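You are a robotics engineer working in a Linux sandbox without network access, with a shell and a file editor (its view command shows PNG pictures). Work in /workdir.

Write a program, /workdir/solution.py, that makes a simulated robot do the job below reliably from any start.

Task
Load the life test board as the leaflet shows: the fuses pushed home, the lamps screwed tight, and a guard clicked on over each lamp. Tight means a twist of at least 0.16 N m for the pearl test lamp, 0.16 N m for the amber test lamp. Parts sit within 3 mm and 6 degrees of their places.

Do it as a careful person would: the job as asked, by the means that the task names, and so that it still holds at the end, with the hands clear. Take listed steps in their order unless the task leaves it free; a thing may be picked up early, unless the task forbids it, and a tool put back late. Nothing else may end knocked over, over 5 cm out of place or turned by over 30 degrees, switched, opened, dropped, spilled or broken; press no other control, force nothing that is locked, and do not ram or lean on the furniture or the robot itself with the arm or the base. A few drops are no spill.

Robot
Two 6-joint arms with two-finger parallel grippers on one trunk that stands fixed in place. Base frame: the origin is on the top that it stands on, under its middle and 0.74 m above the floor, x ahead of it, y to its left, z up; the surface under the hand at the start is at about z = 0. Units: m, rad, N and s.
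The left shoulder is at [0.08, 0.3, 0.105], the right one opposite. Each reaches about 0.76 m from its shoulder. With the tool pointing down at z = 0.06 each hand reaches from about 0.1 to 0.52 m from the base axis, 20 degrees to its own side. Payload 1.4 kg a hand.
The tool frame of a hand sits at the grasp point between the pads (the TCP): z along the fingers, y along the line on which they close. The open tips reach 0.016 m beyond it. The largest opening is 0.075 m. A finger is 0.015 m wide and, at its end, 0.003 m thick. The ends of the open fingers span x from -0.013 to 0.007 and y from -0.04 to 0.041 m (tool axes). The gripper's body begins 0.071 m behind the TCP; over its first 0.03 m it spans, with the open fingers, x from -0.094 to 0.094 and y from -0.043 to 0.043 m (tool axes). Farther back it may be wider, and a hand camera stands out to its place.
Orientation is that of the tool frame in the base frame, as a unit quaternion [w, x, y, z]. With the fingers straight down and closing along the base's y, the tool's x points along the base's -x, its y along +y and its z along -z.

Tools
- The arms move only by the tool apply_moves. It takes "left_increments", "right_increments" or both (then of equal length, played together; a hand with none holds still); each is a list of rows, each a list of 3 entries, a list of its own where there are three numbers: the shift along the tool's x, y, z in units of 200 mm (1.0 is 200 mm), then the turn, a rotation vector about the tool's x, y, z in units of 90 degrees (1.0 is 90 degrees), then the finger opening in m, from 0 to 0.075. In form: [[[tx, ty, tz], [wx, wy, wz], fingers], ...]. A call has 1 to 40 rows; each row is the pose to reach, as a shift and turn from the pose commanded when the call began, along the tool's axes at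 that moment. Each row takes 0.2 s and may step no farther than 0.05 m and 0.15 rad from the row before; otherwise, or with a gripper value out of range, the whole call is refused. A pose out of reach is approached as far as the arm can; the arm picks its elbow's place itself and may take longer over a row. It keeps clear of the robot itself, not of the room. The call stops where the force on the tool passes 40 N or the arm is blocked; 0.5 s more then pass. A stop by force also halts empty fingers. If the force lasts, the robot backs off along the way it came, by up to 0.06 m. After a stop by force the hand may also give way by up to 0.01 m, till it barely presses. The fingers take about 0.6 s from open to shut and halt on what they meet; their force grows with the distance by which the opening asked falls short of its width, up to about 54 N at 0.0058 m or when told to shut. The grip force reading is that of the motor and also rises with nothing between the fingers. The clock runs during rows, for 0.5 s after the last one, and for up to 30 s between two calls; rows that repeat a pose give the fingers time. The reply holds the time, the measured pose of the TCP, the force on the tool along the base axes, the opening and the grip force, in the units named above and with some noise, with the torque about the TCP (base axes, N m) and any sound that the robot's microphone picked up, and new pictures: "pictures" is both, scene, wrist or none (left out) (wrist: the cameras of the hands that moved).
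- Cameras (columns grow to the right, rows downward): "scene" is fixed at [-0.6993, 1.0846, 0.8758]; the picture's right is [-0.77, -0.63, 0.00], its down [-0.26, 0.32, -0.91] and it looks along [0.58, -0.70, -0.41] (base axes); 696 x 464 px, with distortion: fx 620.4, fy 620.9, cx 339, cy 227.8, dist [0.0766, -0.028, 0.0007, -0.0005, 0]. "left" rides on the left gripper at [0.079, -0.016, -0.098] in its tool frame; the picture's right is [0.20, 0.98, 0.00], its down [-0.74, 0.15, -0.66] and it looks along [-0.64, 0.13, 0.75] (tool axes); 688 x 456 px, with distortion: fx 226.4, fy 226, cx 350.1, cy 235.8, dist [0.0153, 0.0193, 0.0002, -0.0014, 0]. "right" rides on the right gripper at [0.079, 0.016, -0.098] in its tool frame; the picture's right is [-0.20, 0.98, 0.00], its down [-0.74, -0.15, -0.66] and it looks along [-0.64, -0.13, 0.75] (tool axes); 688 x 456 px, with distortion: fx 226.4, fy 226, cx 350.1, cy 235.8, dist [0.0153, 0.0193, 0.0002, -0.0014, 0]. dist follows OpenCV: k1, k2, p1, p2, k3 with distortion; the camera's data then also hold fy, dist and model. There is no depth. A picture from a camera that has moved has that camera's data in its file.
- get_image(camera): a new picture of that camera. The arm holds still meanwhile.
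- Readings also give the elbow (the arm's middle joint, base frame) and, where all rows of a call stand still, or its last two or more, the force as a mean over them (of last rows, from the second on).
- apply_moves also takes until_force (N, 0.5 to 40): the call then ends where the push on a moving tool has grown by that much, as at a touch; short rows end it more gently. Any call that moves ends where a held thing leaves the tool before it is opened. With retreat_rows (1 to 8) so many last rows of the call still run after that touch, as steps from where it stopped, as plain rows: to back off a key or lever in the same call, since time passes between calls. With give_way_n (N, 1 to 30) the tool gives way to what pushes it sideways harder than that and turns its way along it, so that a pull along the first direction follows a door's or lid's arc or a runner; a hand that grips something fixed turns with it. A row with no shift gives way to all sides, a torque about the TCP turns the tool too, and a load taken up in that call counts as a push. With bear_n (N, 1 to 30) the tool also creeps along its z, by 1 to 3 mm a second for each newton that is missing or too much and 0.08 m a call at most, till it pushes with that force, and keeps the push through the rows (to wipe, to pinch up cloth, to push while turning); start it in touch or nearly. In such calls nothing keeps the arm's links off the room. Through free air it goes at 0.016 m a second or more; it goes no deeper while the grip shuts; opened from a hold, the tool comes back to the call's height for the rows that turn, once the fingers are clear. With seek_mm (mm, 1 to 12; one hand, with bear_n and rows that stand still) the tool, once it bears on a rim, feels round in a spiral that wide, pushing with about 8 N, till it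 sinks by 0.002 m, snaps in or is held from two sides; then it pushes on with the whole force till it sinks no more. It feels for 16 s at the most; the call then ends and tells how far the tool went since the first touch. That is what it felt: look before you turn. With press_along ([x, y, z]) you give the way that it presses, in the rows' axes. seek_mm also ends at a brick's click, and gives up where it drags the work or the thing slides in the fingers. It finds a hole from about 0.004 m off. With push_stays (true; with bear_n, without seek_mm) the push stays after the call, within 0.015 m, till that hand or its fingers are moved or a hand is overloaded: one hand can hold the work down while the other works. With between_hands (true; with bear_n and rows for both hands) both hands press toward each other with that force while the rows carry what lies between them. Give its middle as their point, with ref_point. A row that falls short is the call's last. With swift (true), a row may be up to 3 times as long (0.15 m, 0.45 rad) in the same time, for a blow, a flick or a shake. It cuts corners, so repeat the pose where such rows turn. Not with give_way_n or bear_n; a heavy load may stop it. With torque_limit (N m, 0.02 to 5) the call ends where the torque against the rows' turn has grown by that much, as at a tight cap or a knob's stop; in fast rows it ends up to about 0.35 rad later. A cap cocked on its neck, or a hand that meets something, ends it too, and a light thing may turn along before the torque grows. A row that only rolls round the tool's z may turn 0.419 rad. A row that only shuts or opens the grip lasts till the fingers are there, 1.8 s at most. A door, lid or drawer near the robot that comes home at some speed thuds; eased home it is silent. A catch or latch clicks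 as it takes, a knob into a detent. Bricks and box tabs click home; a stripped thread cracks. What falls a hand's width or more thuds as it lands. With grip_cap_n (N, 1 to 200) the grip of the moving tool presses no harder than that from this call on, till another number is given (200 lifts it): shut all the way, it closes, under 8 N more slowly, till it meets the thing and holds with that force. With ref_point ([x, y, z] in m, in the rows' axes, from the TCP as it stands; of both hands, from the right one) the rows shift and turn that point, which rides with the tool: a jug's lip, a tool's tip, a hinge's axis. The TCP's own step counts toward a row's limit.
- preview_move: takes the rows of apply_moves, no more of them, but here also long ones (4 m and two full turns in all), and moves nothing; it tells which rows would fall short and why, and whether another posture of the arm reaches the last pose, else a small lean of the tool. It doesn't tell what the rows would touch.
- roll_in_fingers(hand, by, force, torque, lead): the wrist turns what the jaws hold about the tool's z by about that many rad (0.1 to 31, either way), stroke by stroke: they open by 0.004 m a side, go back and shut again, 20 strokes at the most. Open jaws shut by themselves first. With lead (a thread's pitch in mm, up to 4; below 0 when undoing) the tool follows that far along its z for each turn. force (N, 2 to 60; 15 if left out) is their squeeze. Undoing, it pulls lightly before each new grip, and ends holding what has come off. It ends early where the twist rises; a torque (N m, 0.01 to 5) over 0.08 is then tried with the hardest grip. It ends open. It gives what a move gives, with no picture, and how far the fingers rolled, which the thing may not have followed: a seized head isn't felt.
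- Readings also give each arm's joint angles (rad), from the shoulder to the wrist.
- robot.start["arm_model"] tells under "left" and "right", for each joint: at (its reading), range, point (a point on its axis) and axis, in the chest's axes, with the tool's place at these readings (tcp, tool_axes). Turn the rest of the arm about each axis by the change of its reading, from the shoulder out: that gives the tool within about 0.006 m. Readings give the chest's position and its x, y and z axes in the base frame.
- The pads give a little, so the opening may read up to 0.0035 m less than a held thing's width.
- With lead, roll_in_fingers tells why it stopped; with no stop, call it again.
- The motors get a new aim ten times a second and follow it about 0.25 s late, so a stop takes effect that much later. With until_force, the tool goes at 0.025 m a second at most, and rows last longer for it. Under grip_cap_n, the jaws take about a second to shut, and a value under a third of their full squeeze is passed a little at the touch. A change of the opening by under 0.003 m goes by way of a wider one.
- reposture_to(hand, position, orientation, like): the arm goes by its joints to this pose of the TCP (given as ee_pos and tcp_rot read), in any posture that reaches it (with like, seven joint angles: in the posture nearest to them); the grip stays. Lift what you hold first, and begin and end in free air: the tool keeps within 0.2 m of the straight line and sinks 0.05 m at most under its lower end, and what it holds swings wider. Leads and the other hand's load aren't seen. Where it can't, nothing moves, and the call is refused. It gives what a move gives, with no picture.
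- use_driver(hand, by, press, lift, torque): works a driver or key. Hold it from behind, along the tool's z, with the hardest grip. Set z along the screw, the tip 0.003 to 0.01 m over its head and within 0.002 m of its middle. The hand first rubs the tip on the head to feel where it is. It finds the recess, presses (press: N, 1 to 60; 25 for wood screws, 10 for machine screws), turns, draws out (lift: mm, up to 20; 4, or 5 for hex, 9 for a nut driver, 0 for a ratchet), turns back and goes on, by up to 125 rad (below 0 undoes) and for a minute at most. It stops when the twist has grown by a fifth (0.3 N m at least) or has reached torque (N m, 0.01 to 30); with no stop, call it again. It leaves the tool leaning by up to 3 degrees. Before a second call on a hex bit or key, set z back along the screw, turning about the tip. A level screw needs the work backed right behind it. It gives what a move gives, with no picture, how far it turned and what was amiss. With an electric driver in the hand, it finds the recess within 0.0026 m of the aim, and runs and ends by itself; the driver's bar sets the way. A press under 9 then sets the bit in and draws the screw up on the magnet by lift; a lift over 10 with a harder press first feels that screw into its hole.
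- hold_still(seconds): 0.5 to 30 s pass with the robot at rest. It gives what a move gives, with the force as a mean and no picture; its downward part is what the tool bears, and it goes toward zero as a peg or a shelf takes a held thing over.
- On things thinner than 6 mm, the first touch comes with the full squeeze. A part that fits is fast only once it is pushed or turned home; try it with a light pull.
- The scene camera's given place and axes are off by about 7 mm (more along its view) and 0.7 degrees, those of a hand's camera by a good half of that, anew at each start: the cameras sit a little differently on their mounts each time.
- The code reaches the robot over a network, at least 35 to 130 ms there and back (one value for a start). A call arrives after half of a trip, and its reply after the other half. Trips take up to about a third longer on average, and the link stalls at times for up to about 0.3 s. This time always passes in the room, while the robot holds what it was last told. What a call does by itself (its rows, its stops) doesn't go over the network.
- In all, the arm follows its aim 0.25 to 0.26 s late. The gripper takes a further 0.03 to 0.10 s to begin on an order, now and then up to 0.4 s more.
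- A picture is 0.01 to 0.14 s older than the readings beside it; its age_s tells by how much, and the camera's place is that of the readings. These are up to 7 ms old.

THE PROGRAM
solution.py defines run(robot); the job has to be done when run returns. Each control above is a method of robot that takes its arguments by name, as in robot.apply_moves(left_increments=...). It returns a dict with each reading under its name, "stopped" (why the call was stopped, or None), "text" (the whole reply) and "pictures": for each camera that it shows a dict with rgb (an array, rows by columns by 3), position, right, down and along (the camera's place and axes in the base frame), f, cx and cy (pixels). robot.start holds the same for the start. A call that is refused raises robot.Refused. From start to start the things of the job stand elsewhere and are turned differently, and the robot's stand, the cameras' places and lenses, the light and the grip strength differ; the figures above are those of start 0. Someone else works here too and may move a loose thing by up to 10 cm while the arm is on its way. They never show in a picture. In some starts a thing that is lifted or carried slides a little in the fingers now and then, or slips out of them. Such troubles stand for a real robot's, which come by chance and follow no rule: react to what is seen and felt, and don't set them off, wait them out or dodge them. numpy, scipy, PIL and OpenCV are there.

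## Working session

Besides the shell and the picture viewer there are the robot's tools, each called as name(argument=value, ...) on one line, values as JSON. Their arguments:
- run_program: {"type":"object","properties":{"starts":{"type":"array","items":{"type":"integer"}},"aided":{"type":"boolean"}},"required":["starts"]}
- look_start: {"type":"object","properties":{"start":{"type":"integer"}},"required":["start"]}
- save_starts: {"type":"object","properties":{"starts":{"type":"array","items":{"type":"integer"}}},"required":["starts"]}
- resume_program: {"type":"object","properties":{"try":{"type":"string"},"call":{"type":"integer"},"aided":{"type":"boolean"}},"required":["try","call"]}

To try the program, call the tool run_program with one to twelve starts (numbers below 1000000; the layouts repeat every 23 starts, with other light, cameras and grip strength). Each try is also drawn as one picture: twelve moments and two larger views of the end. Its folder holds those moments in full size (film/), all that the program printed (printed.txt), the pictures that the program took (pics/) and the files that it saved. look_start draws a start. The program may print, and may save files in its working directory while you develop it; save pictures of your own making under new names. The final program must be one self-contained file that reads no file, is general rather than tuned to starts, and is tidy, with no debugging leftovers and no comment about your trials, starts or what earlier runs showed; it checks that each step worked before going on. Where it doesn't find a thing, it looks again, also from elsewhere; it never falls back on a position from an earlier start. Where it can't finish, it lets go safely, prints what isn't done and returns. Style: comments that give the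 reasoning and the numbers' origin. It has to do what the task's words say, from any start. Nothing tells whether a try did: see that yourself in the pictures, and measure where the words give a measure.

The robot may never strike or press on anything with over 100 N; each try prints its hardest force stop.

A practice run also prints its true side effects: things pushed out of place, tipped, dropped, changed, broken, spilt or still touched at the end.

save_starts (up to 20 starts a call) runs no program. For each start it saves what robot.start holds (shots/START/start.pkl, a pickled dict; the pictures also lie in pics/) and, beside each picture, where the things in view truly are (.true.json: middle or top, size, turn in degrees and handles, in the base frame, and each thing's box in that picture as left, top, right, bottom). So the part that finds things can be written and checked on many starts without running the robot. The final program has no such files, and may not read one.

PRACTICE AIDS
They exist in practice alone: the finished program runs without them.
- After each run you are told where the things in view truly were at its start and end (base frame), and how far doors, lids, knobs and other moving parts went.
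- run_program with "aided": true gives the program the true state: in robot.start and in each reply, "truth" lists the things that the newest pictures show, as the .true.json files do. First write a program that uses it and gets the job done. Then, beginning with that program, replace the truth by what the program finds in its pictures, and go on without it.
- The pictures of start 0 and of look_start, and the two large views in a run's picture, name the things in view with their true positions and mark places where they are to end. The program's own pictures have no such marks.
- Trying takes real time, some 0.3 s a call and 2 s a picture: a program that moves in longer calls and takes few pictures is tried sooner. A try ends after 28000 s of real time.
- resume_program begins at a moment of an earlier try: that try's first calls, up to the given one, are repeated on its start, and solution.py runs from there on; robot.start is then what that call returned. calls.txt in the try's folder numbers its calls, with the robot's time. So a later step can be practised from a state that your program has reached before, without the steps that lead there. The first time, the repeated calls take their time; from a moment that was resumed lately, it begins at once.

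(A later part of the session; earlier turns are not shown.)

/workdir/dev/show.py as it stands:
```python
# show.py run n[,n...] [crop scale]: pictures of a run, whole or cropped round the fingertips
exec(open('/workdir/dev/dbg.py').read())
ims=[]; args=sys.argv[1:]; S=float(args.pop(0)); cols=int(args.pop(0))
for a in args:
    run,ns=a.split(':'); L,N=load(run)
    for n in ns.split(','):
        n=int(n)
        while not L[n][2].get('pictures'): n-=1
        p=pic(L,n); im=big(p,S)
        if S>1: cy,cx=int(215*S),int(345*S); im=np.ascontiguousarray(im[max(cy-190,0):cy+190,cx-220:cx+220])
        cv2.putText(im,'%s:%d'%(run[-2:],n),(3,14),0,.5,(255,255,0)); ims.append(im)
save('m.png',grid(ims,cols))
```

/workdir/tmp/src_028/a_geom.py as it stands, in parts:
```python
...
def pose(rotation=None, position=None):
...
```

run_program(starts=[114,106,109,113,92], aided=true)

```text
start 114: the program ran to its end; ended at 949 s after 401 calls; force stops 0; side effects: none; picture: runs/030_start114/film.png
truly, at the start (base frame, m): red fuse middle [0.195, 0.171, 0.023], turned -95.0 degrees; blue fuse middle [0.188, 0.076, 0.023], turned -95.0 degrees; red fuse middle [0.192, 0.123, 0.023], turned -95.0 degrees; red fuse middle [0.184, 0.028, 0.023], turned -95.0 degrees; blue fuse middle [0.199, 0.219, 0.023], turned -95.0 degrees; pearl test lamp middle [0.274, -0.226, 0.049], turned -72.0 degrees; pearl test lamp middle [0.333, -0.167, 0.049], turned -72.0 degrees; pearl test lamp middle [0.203, -0.25, 0.049], turned -72.0 degrees; amber test lamp middle [0.25, -0.154, 0.049], turned -72.0 degrees; wire guard middle [0.116, 0.476, 0.057], turned -108.0 degrees; wire guard middle [0.188, 0.352, 0.057], turned -99.0 degrees; wire guard middle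 [0.277, 0.54, 0.057], turned -53.0 degrees; wire guard middle [0.297, 0.437, 0.057], turned -111.0 degrees; wire guard middle [0.398, 0.491, 0.057], turned -88.0 degrees; leaflet middle [0.57, 0.201, 0.133], turned -81.0 degrees; lamp holding block middle [0.262, -0.19, 0.012], turned -72.0 degrees
truly, at the end (base frame, m): red fuse middle [0.289, 0.271, 0.029], turned 83.0 degrees; blue fuse middle [0.199, 0.219, 0.023], turned -95.0 degrees; pearl test lamp middle [0.274, -0.226, 0.049], turned -72.0 degrees; amber test lamp middle [0.179, -0.178, 0.049], turned -72.0 degrees; pearl test lamp middle [0.203, -0.25, 0.049], turned -72.0 degrees; amber test lamp middle [0.25, -0.154, 0.049], turned -72.0 degrees; wire guard middle [0.116, 0.476, 0.057], turned -108.0 degrees; wire guard middle [0.188, 0.352, 0.057], turned -99.0 degrees; wire guard middle [0.277, 0.54, 0.057], turned -53.0 degrees; wire guard middle [0.297, 0.437, 0.057], turned -111.0 degrees; wire guard middle [0.398, 0.491, 0.057], turned -88.0 degrees; fuse holding strip middle [0.192, 0.123, 0.009], turned -95.0 degrees; leaflet middle [0.57, 0.201, 0.133], turned -81.0 degrees
1:+fallen 5:+fallen 3:+fallen

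start 106: the program ran to its end; ended at 832 s after 474 calls; force stops 0; side effects: none; picture: runs/030_start106/film.png
truly, at the start (base frame, m): red fuse middle [0.169, 0.072, 0.023], turned -82.0 degrees; blue fuse middle [0.182, -0.024, 0.023], turned -82.0 degrees; red fuse middle [0.175, 0.024, 0.023], turned -82.0 degrees; red fuse middle [0.188, -0.071, 0.023], turned -82.0 degrees; pearl test lamp middle [0.292, -0.262, 0.049], turned -77.0 degrees; amber test lamp middle [0.202, -0.205, 0.049], turned -77.0 degrees; pearl test lamp middle [0.356, -0.208, 0.049], turned -77.0 degrees; pearl test lamp middle [0.219, -0.279, 0.049], turned -77.0 degrees; amber test lamp middle [0.275, -0.188, 0.049], turned -77.0 degrees; wire guard middle [0.157, 0.49, 0.057], turned -67.0 degrees; wire guard middle [0.196, 0.394, 0.057], turned -53.0 degrees; wire guard middle [0.325, 0.504, 0.057], turned -110.0 degrees; wire guard middle [0.304, 0.374, 0.057], turned -84.0 degrees; wire guard middle [0.387, 0.416, 0.057], turned -96.0 degrees; leaflet middle [0.54, 0.212, 0.133], turned -88.0 degrees; lamp holding block middle [0.283, -0.225, 0.012], turned -77.0 degrees
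truly, at the end (base frame, m): red fuse middle [0.264, 0.02, 0.042], turned 90.0 degrees; blue fuse middle [0.264, -0.06, 0.042], turned -90.0 degrees; red fuse middle [0.176, 0.023, 0.023], turned -81.0 degrees; red fuse middle [0.188, -0.071, 0.023], turned -82.0 degrees; blue fuse middle [0.264, 0.18, 0.042], turned 90.0 degrees; pearl test lamp middle [0.292, -0.262, 0.049], turned -77.0 degrees; amber test lamp middle [0.202, -0.205, 0.049], turned -77.0 degrees; pearl test lamp middle [0.356, -0.208, 0.049], turned -77.0 degrees; pearl test lamp middle [0.219, -0.279, 0.049], turned -77.0 degrees; amber test lamp middle [0.275, -0.188, 0.049], turned -77.0 degrees; wire guard middle [0.157, 0.49, 0.057], turned -67.0 degrees; wire guard middle [0.196, 0.394, 0.057], turned -53.0 degrees; wire guard middle [0.325, 0.504, 0.057], turned -110.0 degrees; wire guard middle [0.304, 0.374, 0.057], turned -84.0 degrees; wire guard middle [0.387, 0.416, 0.057], turned -96.0 degrees; fuse holding strip middle [0.175, 0.024, 0.009], turned -82.0 degrees
2:done 4:done 5:done

start 109: the program ran to its end; ended at 932 s after 434 calls; force stops 0; side effects: none; picture: runs/030_start109/film.png
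truly, at the start (base frame, m): red fuse middle [0.184, -0.01, 0.023], turned -85.0 degrees; blue fuse middle [0.192, -0.106, 0.023], turned -85.0 degrees; red fuse middle [0.188, -0.058, 0.023], turned -85.0 degrees; red fuse middle [0.195, -0.154, 0.023], turned -85.0 degrees; blue fuse middle [0.18, 0.038, 0.023], turned -85.0 degrees; pearl test lamp middle [0.387, -0.349, 0.049], turned -75.0 degrees; amber test lamp middle [0.295, -0.295, 0.049], turned -75.0 degrees; pearl test lamp middle [0.45, -0.293, 0.049], turned -75.0 degrees; pearl test lamp middle [0.315, -0.368, 0.049], turned -75.0 degrees; amber test lamp middle [0.368, -0.275, 0.049], turned -75.0 degrees; wire guard middle [0.147, 0.389, 0.057], turned -111.0 degrees; wire guard middle [0.129, 0.154, 0.057], turned -84.0 degrees; wire guard middle [0.251, 0.398, 0.057], turned -115.0 degrees; wire guard middle [0.216, 0.257, 0.057], turned -120.0 degrees; wire guard middle [0.355, 0.33, 0.057], turned -91.0 degrees; lamp holding block middle [0.378, -0.312, 0.012], turned -75.0 degrees
truly, at the end (base frame, m): red fuse middle [0.239, 0.114, 0.029], turned -89.0 degrees; blue fuse middle [0.264, -0.16, 0.042], turned -90.0 degrees; red fuse middle [0.188, -0.058, 0.023], turned -85.0 degrees; blue fuse middle [0.18, 0.037, 0.023], turned -85.0 degrees; pearl test lamp middle [0.387, -0.349, 0.049], turned -75.0 degrees; amber test lamp middle [0.295, -0.295, 0.049], turned -75.0 degrees; pearl test lamp middle [0.45, -0.293, 0.049], turned -75.0 degrees; pearl test lamp middle [0.315, -0.368, 0.049], turned -75.0 degrees; amber test lamp middle [0.368, -0.275, 0.049], turned -75.0 degrees; wire guard middle [0.147, 0.389, 0.057], turned -111.0 degrees; wire guard middle [0.129, 0.154, 0.057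], turned -84.0 degrees; wire guard middle [0.251, 0.398, 0.057], turned -115.0 degrees; wire guard middle [0.216, 0.257, 0.057], turned -120.0 degrees; wire guard middle [0.355, 0.33, 0.057], turned -91.0 degrees; fuse holding strip middle [0.188, -0.058, 0.009], turned -85.0 degrees; leaflet middle [0.557, 0.104, 0.133], turned -92.0 degrees
5:done 1:+fallen 2:+fallen

start 113: the program ran to its end; ended at 1025 s after 493 calls; force stops 0; side effects: none; picture: runs/030_start113/film.png
truly, at the start (base frame, m): red fuse middle [0.189, 0.24, 0.023], turned -100.0 degrees; blue fuse middle [0.172, 0.146, 0.023], turned -100.0 degrees; red fuse middle [0.181, 0.193, 0.023], turned -100.0 degrees; red fuse middle [0.164, 0.098, 0.023], turned -100.0 degrees; blue fuse middle [0.198, 0.287, 0.023], turned -100.0 degrees; pearl test lamp middle [0.239, -0.216, 0.049], turned -101.0 degrees; amber test lamp middle [0.18, -0.127, 0.049], turned -101.0 degrees; pearl test lamp middle [0.32, -0.193, 0.049], turned -101.0 degrees; pearl test lamp middle [0.166, -0.202, 0.049], turned -101.0 degrees; amber test lamp middle [0.254, -0.141, 0.049], turned -101.0 degrees; wire guard middle [0.099, 0.442, 0.057], turned -63.0 degrees; wire guard middle [0.33, 0.56, 0.057], turned -101.0 degrees; wire guard middle [0.302, 0.437, 0.057], turned -82.0 degrees; wire guard middle [0.396, 0.422, 0.057], turned -74.0 degrees; leaflet middle [0.572, 0.206, 0.133], turned -90.0 degrees; lamp holding block middle [0.247, -0.179, 0.012], turned -101.0 degrees
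truly, at the end (base frame, m): red fuse middle [0.185, 0.24, 0.023], turned -103.0 degrees; blue fuse middle [0.162, 0.147, 0.023], turned -104.0 degrees; red fuse middle [0.183, 0.096, 0.007], turned -21.0 degrees; red fuse middle [0.151, 0.1, 0.023], turned -104.0 degrees; blue fuse middle [0.196, 0.286, 0.023], turned -104.0 degrees; pearl test lamp middle [0.239, -0.216, 0.049], turned -101.0 degrees; amber test lamp middle [0.18, -0.127, 0.049], turned -101.0 degrees; pearl test lamp middle [0.32, -0.193, 0.049], turned -101.0 degrees; pearl test lamp middle [0.166, -0.202, 0.049], turned -101.0 degrees; amber test lamp middle [0.254, -0.141, 0.049], turned -101.0 degrees; wire guard middle [0.099, 0.442, 0.057], turned -63.0 degrees; wire guard middle [0.26, 0.503, 0.057], turned -113.0 degrees; wire guard middle [0.33, 0.56, 0.057], turned -101.0 degrees; wire guard middle [0.302, 0.437, 0.057], turned -82.0 degrees; wire guard middle [0.396, 0.422, 0.057], turned -74.0 degrees; fuse holding strip middle [0.174, 0.193, 0.009], turned -104.0 degrees
4:+fallen 1: 3:+fallen

start 92: the program ran to its end; ended at 987 s after 474 calls; force stops 0; side effects: none; picture: runs/030_start92/film.png
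truly, at the start (base frame, m): red fuse middle [0.187, -0.103, 0.023], turned -86.0 degrees; blue fuse middle [0.193, -0.199, 0.023], turned -86.0 degrees; red fuse middle [0.19, -0.151, 0.023], turned -86.0 degrees; red fuse middle [0.197, -0.247, 0.023], turned -86.0 degrees; blue fuse middle [0.184, -0.056, 0.023], turned -86.0 degrees; pearl test lamp middle [0.395, -0.558, 0.049], turned -78.0 degrees; amber test lamp middle [0.306, -0.499, 0.049], turned -78.0 degrees; pearl test lamp middle [0.461, -0.505, 0.049], turned -78.0 degrees; pearl test lamp middle [0.322, -0.573, 0.049], turned -78.0 degrees; amber test lamp middle [0.379, -0.483, 0.049], turned -78.0 degrees; wire guard middle [0.113, 0.084, 0.057], turned -99.0 degrees; wire guard middle [0.208, 0.101, 0.057], turned -67.0 degrees; wire guard middle [0.21, 0.205, 0.057], turned -88.0 degrees; wire guard middle [0.414, 0.091, 0.057], turned -108.0 degrees; small parts crate middle [0.62, 0.28, 0.045], turned -91.0 degrees; lamp holding block middle [0.387, -0.521, 0.012], turned -78.0 degrees
truly, at the end (base frame, m): red fuse middle [0.264, -0.2, 0.042], turned 90.0 degrees; blue fuse middle [0.193, -0.2, 0.023], turned -86.0 degrees; red fuse middle [0.226, -0.238, 0.018], turned -88.0 degrees; red fuse middle [0.197, -0.247, 0.023], turned -86.0 degrees; blue fuse middle [0.184, -0.055, 0.023], turned -86.0 degrees; pearl test lamp middle [0.395, -0.558, 0.049], turned -78.0 degrees; amber test lamp middle [0.306, -0.499, 0.049], turned -78.0 degrees; pearl test lamp middle [0.461, -0.505, 0.049], turned -78.0 degrees; pearl test lamp middle [0.322, -0.573, 0.049], turned -78.0 degrees; amber test lamp middle [0.379, -0.483, 0.049], turned -78.0 degrees; wire guard middle [0.113, 0.084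, 0.057], turned -99.0 degrees; wire guard middle [0.208, 0.101, 0.057], turned -67.0 degrees; wire guard middle [0.21, 0.205, 0.057], turned -88.0 degrees; wire guard middle [0.298, 0.085, 0.057], turned -107.0 degrees; wire guard middle [0.414, 0.091, 0.057], turned -108.0 degrees; fuse holding strip middle [0.19, -0.151, 0.009], turned -86.0 degrees
4:+fallen 5:+fallen 3:done+fallen
```

```bash
cd /workdir && cat > dev/rs.sh <<'E'
#!/bin/bash
# rescue events of a run, in short: rs.sh run lines
grep -h "MISHAP\|DROP\|BARRED\|PLAN\|EXAMINED\|DIVERT" /workdir/runs/$1/trace.txt | grep -v "slipped out" | sed -E 's/\(array\(\[[^]]*\]\), //; s/the commanded pose.*//; s/^\[([0-9]+) [0-9]+s\] +/\1 /; s/ (red|blue) fuse//; s/BARRED.*/BARRED/; s/EXAMINED/EX/; s/ err \[[^]]*\]//; s/.TRUE //; s/ yaw [-0-9]+\/.*//; s/MISHAP the/!/; s/(PLAN . [a-z]+) \[[^]]*\]/\1/; s/ +/ /g; s/\.[0-9]? / /g' | cut -c1-90 | head -${2:-20} | paste -sd'|'
E
chmod +x dev/rs.sh; for s in 114 109 113 92; do echo "== $s"; dev/rs.sh 030_start$s 26; done
```

```text
== 114
26 PLAN 1 left yaw 0 tilt 0 to 0 [274 297.3] cost 17 |46 DROP [270 296 85 ]|78 EX 0.93 [0.289, 0.271, 0.029] tilt 90/87.7|78 PLAN 1 left yaw 180 tilt -70 to None [-27 580.] lying cost 44 |89 ! left hand does not get to its place|96 EX 0.97 [0.289, 0.271, 0.029] tilt 90/88.1|96 PLAN 1 left yaw 180 tilt -70 to None [177 580.] lying cost 45 |109 ! left hand does not get to its place|116 EX 0.95 [0.289, 0.271, 0.029] tilt 90/88.4|116 PLAN 1 left yaw 180 tilt -80 to None [177 580.] lying cost 46 |134 ! left hand does not get to its place|141 EX 0.97 [0.289, 0.271, 0.029] tilt 90/88.4|141 PLAN 1 left yaw 180 tilt -70 to None [177 580.] lying cost 47 |153 ! left hand does not get to its place|160 EX 0.97 [0.289, 0.271, 0.029] tilt 90/88.0|160 PLAN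 5 left yaw 180 tilt -80 to None [177 580.] lying cost 48 |177 ! left hand does not get to its place|184 EX 0.95 [0.289, 0.271, 0.029] tilt 90/89.2|184 PLAN 5 left yaw 180 tilt -70 to None [-27 580.] lying cost 48 |195 ! left hand does not get to its place|202 EX 0.97 [0.289, 0.271, 0.029] tilt 90/89.2|202 PLAN 5 left yaw 180 tilt -80 to None [177 580.] lying cost 49 |218 ! left hand does not get to its place|225 EX 0.95 [0.289, 0.271, 0.029] tilt 90/88.0|225 PLAN 5 left yaw 180 tilt -90 to None [-27 580.] lying cost 50 |243 ! left hand does not get to its place
== 109
26 PLAN 5 right yaw 0 tilt 0 to 4 [ 273 -155.7] cost 13 |44 DROP [ 271 -155 85.9]|76 EX 0.93 [0.227, -0.13, 0.018] tilt 13/14.5|76 PLAN 5 right yaw 0 tilt 24 to 4 [ 273 -155.7] cost 5 |101 PLAN 5 right yaw 0 tilt -10 to 4 [ 273 -155.7] cost -4 |126 PLAN 1 left yaw -90 tilt 0 to 0 [258 164 ] cost 19 |148 DROP [258 164 84.8]|180 EX 0 [0.241, 0.115, 0.029] tilt 90/89.4|180 PLAN 1 left yaw 0 tilt 90 to None [ 93 580.] lying cost 41 skew|197 ! left hand does not get to its place|204 EX 0.85 [0.241, 0.115, 0.029] tilt 90/90.2|204 PLAN 1 left yaw 0 tilt 90 to None [ 93 580.] lying cost 43 skew|221 ! left hand does not get to its place|228 EX 0.82 [0.241, 0.115, 0.029] tilt 90/90.5|228 PLAN 1 left yaw 0 tilt 90 to None [ 93 580.] lying cost 45 skew|245 ! left hand does not get to its place|252 EX 0.88 [0.241, 0.115, 0.029] tilt 90/90.0|252 PLAN 1 left yaw 0 tilt 90 to None [ 93 580.] lying cost 46 skew|269 ! left hand does not get to its place|276 EX 0.88 [0.241, 0.115, 0.029] tilt 90/88.4|276 PLAN 2 left yaw 180 tilt -80 to None [190 569.1] lying cost 54 skew|290 ! left hand does not get to its place|297 EX 0.88 [0.241, 0.115, 0.029] tilt 90/89.8|297 PLAN 2 left yaw 0 tilt 90 to None [ 93 580.] lying cost 49 skew|315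 ! left hand does not get to its place|322 EX 0.87 [0.241, 0.115, 0.029] tilt 90/90.0
== 113
26 PLAN 4 left yaw -90 tilt 0 to 3 [264 71.8] cost 17 |48 DROP [263 76 82.3]|80 EX 0.68 [0.223, 0.184, 0.018] tilt 180/177.2|80 PLAN 4 left yaw 0 tilt -135 to None [ 57 610.] lying cost 57 |94 ! lies too awkwardly in the hand|95 ! lies too awkwardly in the hand|96 ! lies too awkwardly in the hand|97 DIVERT None [120 10 36.8]|98 BARRED|98 ! lies too awkwardly in the hand|99 DIVERT None [ 30 610 36.8]|100 BARRED|100 ! lies too awkwardly in the hand|101 DIVERT None [180 580 36.8]|115 PLAN 1 left yaw 90 tilt -135 to None [ 33 610.] lying cost 44 |137 DROP [ 51 611 63.3]|169 EX 0.85 [0.178, 0.575, 0.018] tilt 180/178.2|169 PLAN 1 left yaw 90 tilt -135 to None [ 3 610.] lying cost 50 |235 ! did not go in|237 ! lies too awkwardly in the hand|238 ! lies too awkwardly in the hand|239 DIVERT None [120 610 36.8]|252 PLAN 1 left yaw 90 tilt -135 to None [ 27 640.] lying cost 42 |282 PLAN 1 left yaw -90 tilt 44 to 3 [264 71.8] cost 7 |345 PLAN 3 left yaw 0 tilt 0 to 2 [264 151.8] cost 9 |364 DROP [264 153 85.2]
== 92
26 PLAN 4 right yaw 0 tilt 0 to 3 [ 259 -283.7] cost 18 |46 DROP [ 255 -281 81 ]|78 EX 0.82 [0.226, -0.238, 0.018] tilt 180/176.2|78 PLAN 4 right yaw 0 tilt 160 to None [ 0 -590.] lying cost 234 |96 ! right hand does not get to its place|103 EX 0.77 [0.226, -0.238, 0.018] tilt 180/178.3|103 PLAN 4 right yaw 180 tilt 160 to None [ 0 -590.] lying cost 235 |121 ! right hand does not get to its place|128 EX 0.73 [0.226, -0.238, 0.018] tilt 180/177.5|128 PLAN 4 right yaw 0 tilt 160 to None [ 0 -590.] lying cost 237 |146 ! right hand does not get to its place|153 EX 0.77 [0.226, -0.238, 0.018] tilt 180/179.2|153 PLAN 4 right yaw 0 tilt -180 to None [ 180 -560.] lying cost 238 |154 BARRED|154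 PLAN 4 right yaw 0 tilt 160 to None [ 0 -590.] lying cost 239 |172 ! right hand does not get to its place|179 EX 0.79 [0.226, -0.238, 0.018] tilt 180/178.8|179 PLAN 5 right yaw 0 tilt 160 to None [ 0 -590.] lying cost 240 |196 ! right hand does not get to its place|203 EX 0.75 [0.226, -0.238, 0.018] tilt 180/179.4|203 PLAN 5 right yaw 0 tilt -10 to 4 [ 258 -363.7] cost 12 |221 DROP [ 260 -362 85.3]|253 EX 0.84 [0.193, -0.2, 0.023] tilt 0/1.6|253 PLAN 5 right yaw 0 tilt 160 to None [ 0 -590.] lying cost 243 |271 ! right hand does not get to its place|278 EX 0.82 [0.226, -0.238, 0.018] tilt 180/179.3
```

```bash
cd /workdir && f(){ awk -v a=$2 -v b=$3 '{n=substr($1,2)+0} n>=a&&n<=b' runs/030_start$1/trace.txt | grep -v "preview\|board" | sed -E 's/ +/ /g' | cut -c1-130; echo; }; f 114 118 126; f 109 182 189;  f 92 80 88; f 113 90 94; f 113 183 190; python3 dev/show.py 1.6 4 030_start114:124 030_start109:188 030_start92:86 030_start113:190
```

```text
[119 298s] locate red fuse 36 0.95 [-0.5 -0.1 0.5] [-0.1 0.1 1. ] TRUE [0.289, 0.271, 0.029] err [ 0.1 -0.4 1.3] tilt 90/88.3 yaw 
[120 300s] settle [-0.2 1.2 0.5] [-0.1 0.2 0. ] [ -0.3 12.3 16.9 -15.3 -8.3 6.2]
[121 302s] settle [-0.4 -0.2 0.5] [-0.2 0.2 0. ] [-4.8 7.1 10.4 -9.3 -6. -7.4]
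[123 304s] locate red fuse 33 0.94 [ 0. 0.1 -0.2] [-0.6 0.5 -0.4] TRUE [0.289, 0.271, 0.029] err [ 0.1 -0.3 1.1] tilt 90/87.9 yaw 
[123 304s] settle [-4.1 0.4 6.3] [ 0.8 0.3 -0.2] [ -0.7 19.6 24.8 -41.2 -9.8 0.2]
[124 305s] settle [-3.8 0.2 5.9] [ 0.8 0.7 -0.2] [ 0.6 30.5 22.2 -37.4 -6.4 14.3]
[125 307s] settle [-3.3 0.1 5.5] [ 1. 1.2 -0.3] [ 2.5 30.6 18.2 -38.1 -2.3 20.1]
[126 308s] settle [-3.1 0.2 5.5] [ 1.1 1.6 -0.3] [ 0.2 27.4 18.9 -40.7 -2.2 21.8]

[183 357s] locate red fuse 37 0.88 [-0.7 0.2 0.5] [0.3 0.3 0.2] TRUE [0.241, 0.115, 0.029] err [-1.5 0.4 1.5] tilt 90/89.7 yaw 0/-
[184 359s] settle [-0.1 0.5 0.1] [ 0.1 -0. 0.1] [ -6.3 16.1 14.6 -12.2 10.9 -10.7]
[186 361s] locate red fuse 40 0.95 [-0.2 -0.1 -0.3] [ 0.7 0.7 -0.1] TRUE [0.241, 0.115, 0.029] err [-1.7 0.4 1.3] tilt 90/90.4 yaw
[186 361s] settle [-2.2 1.8 7.9] [-0.4 -0.5 0.2] [ -5.7 23.9 28.3 -40.4 9.7 -8.1]
[187 362s] settle [-2.2 1.9 7.6] [-0.2 -0.4 0.1] [ -2.3 41.3 19.3 -30.9 8.3 -5.8]
[188 364s] settle [-2. 1.8 7.4] [-0. -0.2 0.1] [ -1.9 41.5 16. -35.5 4.7 -4.1]
[189 365s] settle [-1.9 1.7 7.3] [ 0.1 -0. 0.1] [ -1.2 44. 14. -37.7 2.6 -2.6]

[81 173s] locate red fuse 15 0.68 [-0.7 -0. 0.6] [-0.3 -0.1 -1.7] TRUE [0.226, -0.238, 0.018] err [-1.3 -0.2 3.2] tilt 180/176.3 y
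[82 176s] settle [-1. -0.2 -1.8] [-0.1 0.4 0.1] [ 5.2 -3.9 12.8 -10.3 -10.2 13.2]
[83 177s] settle [-0.6 -0.2 0.6] [ 0. -0.4 0.1] [ 3.3 -14.4 7.4 -7.1 -6.8 11.2]
[85 179s] locate red fuse 34 1.0 [-0.4 0.1 0.9] [-0.9 3.2 -0.4] TRUE [0.226, -0.238, 0.018] err [-1.2 -0. 4.1] tilt 180/179.2 yaw 
[85 179s] settle [-2. -2.9 6.5] [ 0.4 -2.6 -0. ] [ 7.5 16.2 30.3 -40.8 -15.1 9.5]
[86 180s] settle [-2.6 -2.6 5.9] [ 0.2 -2.2 -0.4] [ 4.5 39. 19.1 -32.5 -20.8 11.9]
[87 182s] settle [-2.3 -2.5 5.8] [ 0. -2.1 -0.6] [ 2.6 40.1 13.8 -35.6 -25. 8. ]
[88 183s] settle [-2.1 -2.5 5.9] [-0. -1.7 -0.6] [ 1.6 40. 13. -41. -27.5 5. ]

[90 201s] settle [0.8 0. 0.9] [-0.2 -0.7 0.2] [ -2.3 -5.8 7.1 -2.2 6.5 -17.2]
[93 204s] gripped 0.0301 [-0.6 -0.3 1.5] [-2. 2. 1.]
[94 206s] lifted 1.498753343308984 0.004949114817645595 0.0301 [ 0.8 -0.1 -1.4]
[94 206s] MISHAP the red fuse lies too awkwardly in the hand

[183 420s] slid? 17 0.71 11.8 | 17 0.74 12.4
[183 420s] hold red fuse 17 0.71 [-0. 0.3 -0. ] [ 0.1 -0.3 -0. ] TRUE [0.022, 0.608, 0.049] err [-1.8 -0.8 5. ] tilt 90/90.2 yaw 7
[185 422s] slid? 17 0.71 11.7 | 17 0.71 11.9
[185 422s] hold red fuse 17 0.71 [ 0. 0.4 -0. ] [ 0.1 -0.4 -0. ] TRUE [0.021, 0.607, 0.036] err [-2.4 0.2 5.4] tilt 89/90.1 yaw 51
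[185 422s] settle [0.6 0.2 1.4] [0.2 0.1 0.1] [ 7.2 19.7 14.3 -11.8 -11.3 1.8]
[186 424s] settle [0.2 0.4 0.7] [0.3 0.3 0. ] [ 4.5 20.2 6.8 -7.9 -11.8 1.6]
[187 427s] lowered [ 0.3 -0.7 9.6] [ 0.3 -0. -0.1] [-0.3 -1.6 8.1]
[188 429s] touched 9.61494152297866 [ 1.6 -3.3 9.2]
[190 431s] slid? 17 0.71 11.7 | 17 0.74 12.4
[190 431s] hold red fuse 17 0.71 [-0. 0.4 0. ] [ 0.1 -0.5 -0. ] TRUE [0.018, 0.61, 0.033] err [-0.9 0.2 6. ] tilt 89/90.1 yaw 48/-
[190 431s] settle [-0.9 3.2 -1. ] [-0.1 0.1 0.3] [ 1.5 -21.8 -8. 13.7 -12.2 -4.1]
```

View /workdir/tmp/m.png

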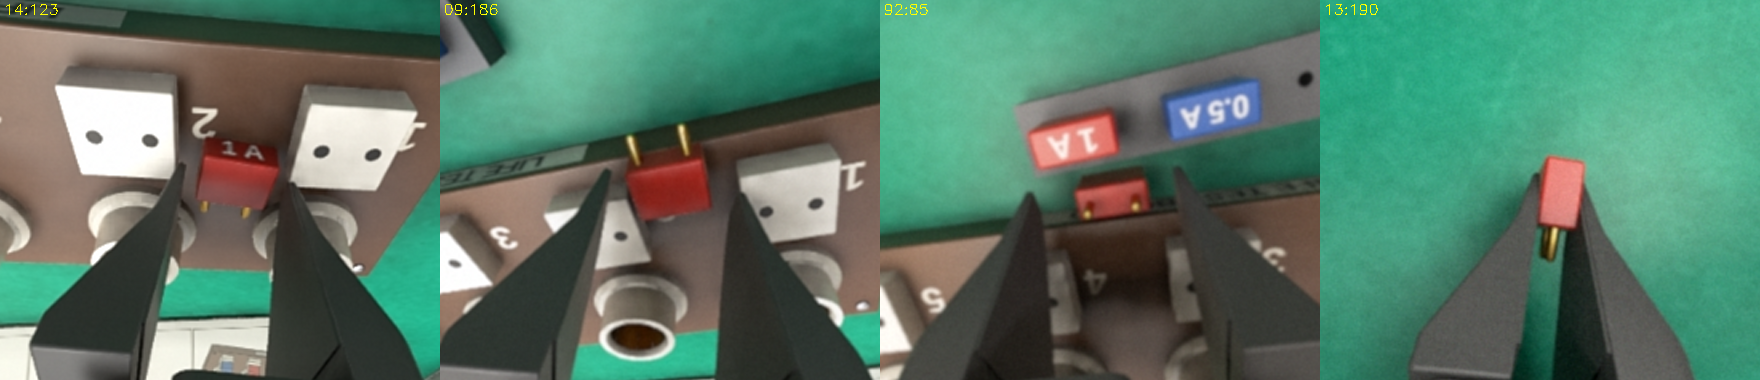

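```bash
cd /workdir && wc -l src/*.py && cat src/f_plan.py
```

```text
   135 src/a_geom.py
   213 src/b_cam.py
    98 src/c_board.py
   369 src/d_parts.py
   449 src/e_arm.py
   147 src/f_plan.py
   363 src/g_bench.py
   150 src/h_job.py
   362 src/i_run.py
  2286 total
# ---------------------------------------------------------------- keeping clear

# The gripper as balls (x, y, z, radius in mm, tool frame), a finger's y counted from its pad.
# Body and camera are drawn some 5 mm too large, for what is known less well away from the fingers.
FINGER_BALLS = np.array([[4, 2, 14, 2], [-3, 2, 14, 2], [-10, 2, 7, 2], [4, 3, 0, 3], [-6, 3, 0, 3], [-16, 2, 0, 2],
                         [3, 4, -14, 4], [-12, 4, -14, 4], [-27, 3, -14, 3], [0, 7, -30, 8], [-20, 7, -30, 8],
                         [-38, 5, -30, 7], [-5, 13, -52, 15], [-30, 12, -52, 15], [-52, 10, -54, 13],
                         [-10, 12, -80, 18], [-44, 12, -80, 18], [-72, 10, -80, 16]]) / 1000
BODY_BALLS = np.array([[x, y, -90, 25] for x in (-8, -44, -76) for y in (-24, 24)]
                      + [[-44, 0, -130, 40], [-44, 0, -175, 42], [85, 0, -108, 32], [40, 0, -125, 22]]) / 1000
FAR_ENOUGH = 0.025     # more clearance than this is not looked for
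LEAST_MARGIN = 0.025   # rad that a joint keeps from its end, to be led past its friction


def gripper_balls(opening):
    finger = FINGER_BALLS + [0, opening / 2, 0, 0]
    return np.vstack([finger, finger * [1, -1, 1, 1], BODY_BALLS])


def rod(a, b, radius):
    z = unit(b - a)
    x = unit(np.cross([0.01, 1, 0.02], z))
    return solid(pose(np.c_[x, np.cross(z, x), z], a), 0, norm(b - a), radius=radius)


class Space:
    """What one arm has to keep clear of, and ways through it."""

    def __init__(self, arm, solids, least_gap):
        self.arm, self.solids, self.least_gap = arm, solids, least_gap

    def distance(self, centres, radii):
        """From a stack of balls to the nearest solid, up to FAR_ENOUGH."""
        points, radii = centres.reshape(-1, 3), np.broadcast_to(radii, centres.shape[:-1]).ravel()
        distance = np.full(len(points), FAR_ENOUGH)
        low, reach = points[:, 2] - radii, radii + FAR_ENOUGH
        for T, half, radius in self.solids:
            size = np.abs(T[:3, :3]) @ half + radius
            near = np.flatnonzero(low < T[2, 3] + size[2] + FAR_ENOUGH)
            near = near[np.abs(points[near, 1] - T[1, 3]) < size[1] + reach[near]]
            beyond = np.maximum(np.abs((points[near] - T[:3, 3]) @ T[:3, :3]) - half, 0)
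            distance[near] = np.minimum(distance[near], norm(beyond) - radius - radii[near])
        return distance.reshape(centres.shape[:-1])

    def clearance(self, q, balls):
        """The least distance from balls that ride with the tool to the solids, bench and upper arm."""
        points, radii = apply(self.arm.calibration.tool(q), balls[:, :3]), balls[:, 3]
        corners = apply(self.arm.calibration.base(), self.arm.chain.corners(q))
        shoulder, upper = corners[..., :1, :], corners[..., 1:2, :] - corners[..., :1, :]
        along = np.clip(((points - shoulder) * upper).sum(-1) / (upper ** 2).sum(-1), 0, 1)
        own = norm(points - shoulder - along[..., None] * upper) - 0.035
        gaps = np.minimum(self.distance(points, radii), np.minimum(points[..., 2], own) - radii)
        # The motor that swings the hand stands out from the wrist by 0.12 m, away from the robot.
        outward = unit(np.cross(corners[..., 3, :] - corners[..., 2, :], turn("z", q[..., 0])[..., :3, 1]))
        return np.minimum(gaps.min(-1), self.distance(corners[..., 3, :] + 0.08 * outward, 0.04))

    def cost(self, q, balls):
        """How awkward each of a stack of short paths is; infinite where it cannot be run."""
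        margin = self.arm.chain.margin(q).min(-1)
        cost = np.full(margin.shape, np.inf)
        able = margin > LEAST_MARGIN
        if able.any():
            clearance = self.clearance(q[able], balls).min(-1)
            tight = (np.maximum(0.012 - clearance, 0) / 0.005) ** 2 + np.maximum(0.1 - margin[able], 0) / 0.1
            cost[able] = np.where(clearance > self.least_gap, tight, np.inf)
        return cost

    def way_out(self, tools, length=0.055):
        """Joint angles that draw the open hand back from grasps, along its fingers."""
        return self.arm.joints_leaning(tools[..., None, :, :] @ shift(0, 0, -np.linspace(0, length, 5)))

    def access(self, tools, opening, rise):
        """The cost of each grasp: the open hand comes or goes, and the shut one rises or sinks."""
        lift = self.arm.joints(shift(0, 0, np.linspace(0, rise + 0.003, 3)) @ tools[..., None, :, :])
        cost = self.cost(lift, gripper_balls(opening - 0.012))
        for posture, extra in self.arm.shunned:
            cost[norm((lift[..., 0, :] - posture) * [0.5, 1, 1, 1, 0.5, 0.3]) < 0.15] += extra
        able = np.isfinite(cost)
        if able.any():
            cost[able] += self.cost(self.way_out(tools[able]), gripper_balls(opening))
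        # A near hand is stiffer and surer, and so is a wrist near the middle of its range.
        far = norm((tools[..., :3, 3] - self.arm.foot)[..., :2])
        # The robot may balk where the gripper's body comes within 0.16 m of the shoulder.
        folded = np.maximum(0.16 - norm(apply(tools, [0.02, 0, -0.1]) - self.arm.foot - 0.1 * UP), 0)
        stretched = np.maximum(0.8 - lift[..., -1, 2], 0)     # the straighter the elbow, the worse it steers
        return (cost + (far / 0.35) ** 2 + 0.3 * lift[..., 0, 5] ** 2 + lift[..., 0, 4] ** 2
                + folded / 0.02 + (stretched / 0.25) ** 2)

    def roomy_opening(self, tool, width, least):
        """The widest opening for a grasp that keeps the fingers as clear of other things as of the part."""
        openings = np.minimum(least + 0.002 * np.arange(11), WIDE_OPEN)
        gaps = np.array([self.clearance(self.way_out(tool), gripper_balls(opening)).min() for opening in openings])
        return openings[np.logical_and.accumulate(gaps > np.minimum(gaps[0], (openings - width) / 2) - 0.0012)][-1]

    def admits(self, tool, rise):
        """Ask the robot about a grasp; one that it will not take is barred from now on."""
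        postures = np.vstack([self.arm.joints(shift(0, 0, np.array([0, rise])) @ tool), self.way_out(tool)[2::2]])
        admitted = self.arm.admits(postures)
        if not admitted:
            note("   BARRED", postures[0])  #D
            self.arm.shunned.append((postures[0], np.inf))
        return admitted

    def waypoints(self, q, anchor):
        """Postures above and beside one, each with the lowest point of the load at some height."""
        tool = self.arm.calibration.tool(q)
        low = apply(tool, anchor)
        radial = (low - self.arm.foot) * [1, 1, 0]
        out, aside = unit(radial), np.cross(UP, unit(radial))
        sideways = [0 * out, 0.04 * out, -0.04 * out, 0.05 * aside, -0.05 * aside, 0.3 * out - radial]
        heights = [z for z in (low[2] + 0.025, low[2] + 0.06, 0.12, 0.145, 0.175) if low[2] < z < 0.2] or [low[2]]
        tools = np.array([shift(x, y, z - low[2]) @ tool for x, y, _ in sideways for z in heights])
        q = self.arm.joints_leaning(tools, anchor, 45 * DEG)
        return q[self.arm.chain.margin(q) > LEAST_MARGIN]

    def route(self, start, goal, balls):
        """Postures that lead from start to goal in straight joint moves, or None.

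        A leg costs its length, and more the closer it passes things. Only the legs of the route
        that looks cheapest are examined, till that route is known throughout.
        """
        ahead = balls[(balls[:, 2] + balls[:, 3]).argmax(), :3] * [1, 0, 1]
        nodes = np.vstack([start, goal, self.waypoints(start, ahead), self.waypoints(goal, ahead)])
        lengths = norm((nodes[:, None] - nodes) * [0.35, 0.3, 0.3, 0.2, 0.2, 0.1])    # about m
        costs, known = 10 * lengths + 0.7, np.zeros(lengths.shape, bool)
        least = min(0.005, self.clearance(nodes[:2], balls).min() - 0.001)
        legs = [(0, 1)]
        while legs:
            runs = [np.linspace(nodes[i], nodes[j], int(lengths[i, j] / 0.012) + 2) for i, j in legs]
            q, cuts = np.vstack(runs), np.cumsum([len(run) for run in runs])[:-1]
            gaps = np.where(self.arm.chain.margin(q) > -0.05, self.clearance(q, balls), -1)
            for (i, j), gap in zip(legs, np.split(gaps, cuts)):
                closeness = (((FAR_ENOUGH - gap) / 0.012) ** 2).mean() * lengths[i, j] / 0.012
                costs[i, j] = costs[j, i] = costs[i, j] + closeness if gap.min() > least else np.inf
                known[i, j] = known[j, i] = True
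            total, before = dijkstra(costs, indices=0, return_predecessors=True)
            if np.isinf(total[1]):
                return None
            path = [1]
            while path[0] != 0:
                path.insert(0, before[path[0]])
            legs = [(i, j) for i, j in zip(path, path[1:]) if not known[i, j]]
            if legs and not known[0, 2]:
                legs = [(i, j) for i in (0, 1) for j in range(2, len(nodes))]
        return nodes[path[1:]]
```

```bash
cd /workdir && cat src/h_job.py
```

```text
# ---------------------------------------------------------------- who takes what

RELAY_COST = 8.0     # of setting a part down on the way, in the units of Space.access

# Where a part is to go: its pose, the lift that frees it, the station if it is one, and whether it stays.
Spot = namedtuple("Spot", "pose rise station final", defaults=(None, False))
Leg = namedtuple("Leg", "cost arm part grasp spot skew", defaults=(np.eye(4),))


def cheapest(legs):
    return min(legs, key=lambda leg: leg.cost, default=Leg(np.inf, None, None, None, None))


def dearer(leg, extra):
    return leg._replace(cost=leg.cost + extra)


def grasp_costs(bench, part, spot):
    """For each arm, what the part's grasps cost with the part at the spot."""
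    grasps, unsure = part.grasps()
    tools, openings = spot.pose @ grasps, np.array([part.opening(grasp) for grasp in grasps[0]])
    costs = {arm: np.where(tools[..., 2, 2] < -0.3, unsure, np.inf) for arm in bench.arms}     # from above only
    for arm, opening in product(bench.arms, set(openings)):
        alike = (openings == opening) & np.isfinite(costs[arm])
        if alike.any():
            costs[arm][alike] += bench.space(arm, part).access(tools[alike], opening, spot.rise)
    return costs


def best_leg(part, take, put, spot=None):
    """The cheapest leg to a spot, given the grasp costs at both ends."""
    legs, grasps = [], part.grasps()[0]
    for arm in take:
        total = take[arm] + (put[arm].min(1, keepdims=True) if part.ROUND else put[arm])
        best = np.unravel_index(total.argmin(), total.shape)
        legs.append(Leg(total[best], arm, part, grasps[best], spot))
    return cheapest(legs)


def seat_spot(bench, kind, station, final=True):
    return Spot(bench.seat(kind, station), kind.SEAT_RISE, station, final)


def mat_places(bench, room, rank, count):
    """Places on the bare mat with that much room round them and between them, the lowest in rank first."""
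    space, places = bench.space(bench.arms[0]), []
    for place in sorted(bench.bare_mat, key=rank):
        if (len(places) < count and all(norm(place - other) > room for other in places)
                and space.distance(place + 0.01 * UP, room) >= FAR_ENOUGH):
            places.append(place)
    return places


def resting_spots(bench, kind, station):
    """Where a part can wait: a guard on the mat, a fuse or lamp only in a free place of board or rack."""
    if kind is Guard:
        middle = (bench.arms[0].foot + bench.arms[1].foot) / 2 + [0.15, 0, 0]
        places = mat_places(bench, 0.035, lambda place: norm((place - middle) * [1, 2, 0]), 10)
        for arm in bench.arms:
            places += mat_places(bench, 0.07, lambda place: norm(place - arm.foot - [0.25, 0, 0]), 3)
        return [Spot(shift(*place), kind.FREE_RISE) for place in places]
    seats = [seat_spot(bench, kind, other, False) for other in STATIONS if other != station]
    holes = [Spot(T, kind.FREE_RISE) for owner, T in bench.vacated if owner is kind]
    taken = [part.pose[:2, 3] for part in bench.parts if all(part is not arm.held for arm in bench.arms)]
    return [spot for spot in seats + holes if all(norm(spot.pose[:2, 3] - place) > 0.02 for place in taken)]


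def lying_spots(bench, part):
    """Where a part can be laid down with room for a slanting hand: at an easy distance, any way round."""
    places = [place for arm, room in product(bench.arms, (0.08, 0.035))
              for place in mat_places(bench, room, lambda place: abs(norm(place - arm.foot) - 0.3)
                                      + 0.2 * norm(place - part.grip_point), 2)]
    return [Spot(shift(*place) @ turn("z", heading * DEG) @ T, FALLEN_RISE)
            for place, heading, T in product(places, range(0, 360, 45), part.lying())]


def plan_transfer(bench, kind, station, parts):
    """The next leg of the cheapest way to bring one of the parts to the station.

    It counts in what the other parts will cost, so that none is left for a station out of its reach.
    """
    sample, seat = kind(kind.COLOURS[station], None), seat_spot(bench, kind, station)
    takes = [grasp_costs(bench, part, part) for part in parts]
    puts = [grasp_costs(bench, part, seat) for part in parts]
    others = [grasp_costs(bench, sample, seat_spot(bench, kind, other)) for other in STATIONS
              if kind.COLOURS[other] == sample.colour and other != station and not bench.is_done(kind, other)]
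    later = np.array([[min(best_leg(sample, take, put).cost, 2.5 * RELAY_COST) for put in others] for take in takes])
    extras = []
    for i, part in enumerate(parts):
        rest = np.delete(later, i, 0)
        extras.append(0.8 * rest[linear_sum_assignment(rest)].sum() - RELAY_COST * part.waiting)
    choices = list(zip(parts, takes, puts, extras))
    best = cheapest(dearer(best_leg(part, take, put, seat), extra) for part, take, put, extra in choices)
    if best.cost - extras[parts.index(best.part)] > RELAY_COST + 6:
        for spot in resting_spots(bench, kind, station):
            between = grasp_costs(bench, sample, spot)
            for part, take, put, extra in choices:
                onward = RELAY_COST + best_leg(part, between, put).cost
                best = cheapest([best, dearer(best_leg(part, take, between, spot), onward + extra)])
    return best


def plan_rescue(bench, part, station):
    """The next leg for a fallen part: to stand it up, or first to lay it where a hand can do that.

    The hand cannot get level with the bench. So it takes the part at a slant of up to 45 degrees,
    and stands it up at the slant that is left. Where no hand gets square to a fuse, it is taken
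    askew, and the pads turn it as they shut.
    """
    kind = type(part)
    spots = resting_spots(bench, kind, station)
    if kind is not Guard and kind.COLOURS[station] == part.colour and not bench.part_at(kind, station):
        spots.append(seat_spot(bench, kind, station, False))
    if not part.ROUND:
        spots += [spot._replace(pose=spot.pose @ turn("z", np.pi)) for spot in spots]
    puts = [grasp_costs(bench, part, spot) for spot in spots]

    def stand_up(take):
        return cheapest(best_leg(part, take, put, spot) for put, spot in zip(puts, spots))

    for angle in (0,) if part.ROUND else (0, 25, -25):
        skew = inv(part.pose) @ about(part.grip_point, turn("z", angle * DEG)) @ part.pose
        take = grasp_costs(bench, part, Spot(part.pose @ skew, part.rise))
        best = stand_up(take)
        if best.cost > 3 * RELAY_COST and np.isfinite(list(take.values())).any():
            for spot in lying_spots(bench, part):
                between = grasp_costs(bench, part, spot)
                leg = best_leg(part, take, between, spot)
                if leg.cost < best.cost:
                    # In the open it is better off even if it has to be turned over once more.
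                    best = cheapest([best, dearer(leg, min(stand_up(between).cost, 20 * RELAY_COST))])
        if np.isfinite(best.cost):
            break
    return best._replace(skew=skew)


def plan_strokes(bench, lamp):
    """The arm that can turn a lamp farthest with upright fingers, and the yaws of that stroke."""
    yaws = np.arange(270, -271, -7.5) * DEG      # a right-hand thread goes in clockwise
    low = lamp.upright(shift(0, 0, -lamp.THREAD) @ bench.seat(Lamp, lamp.station))
    strokes = []
    for arm in bench.arms:
        able = bench.space(arm, lamp).access(low @ lamp.grasp(yaws, 0), lamp.opening(None), lamp.THREAD) < 8
        runs = np.split(np.arange(len(yaws)), np.flatnonzero(np.diff(able)) + 1)
        strokes += [(arm, yaws[run]) for run in runs if able[run[0]] and len(run) > 3]
    if not strokes:
        raise Mishap(f"no hand can turn the lamp at station {lamp.station + 1}")
    return max(strokes, key=lambda stroke: len(stroke[1]) - 30 * norm(low[:3, 3] - stroke[0].foot))
```

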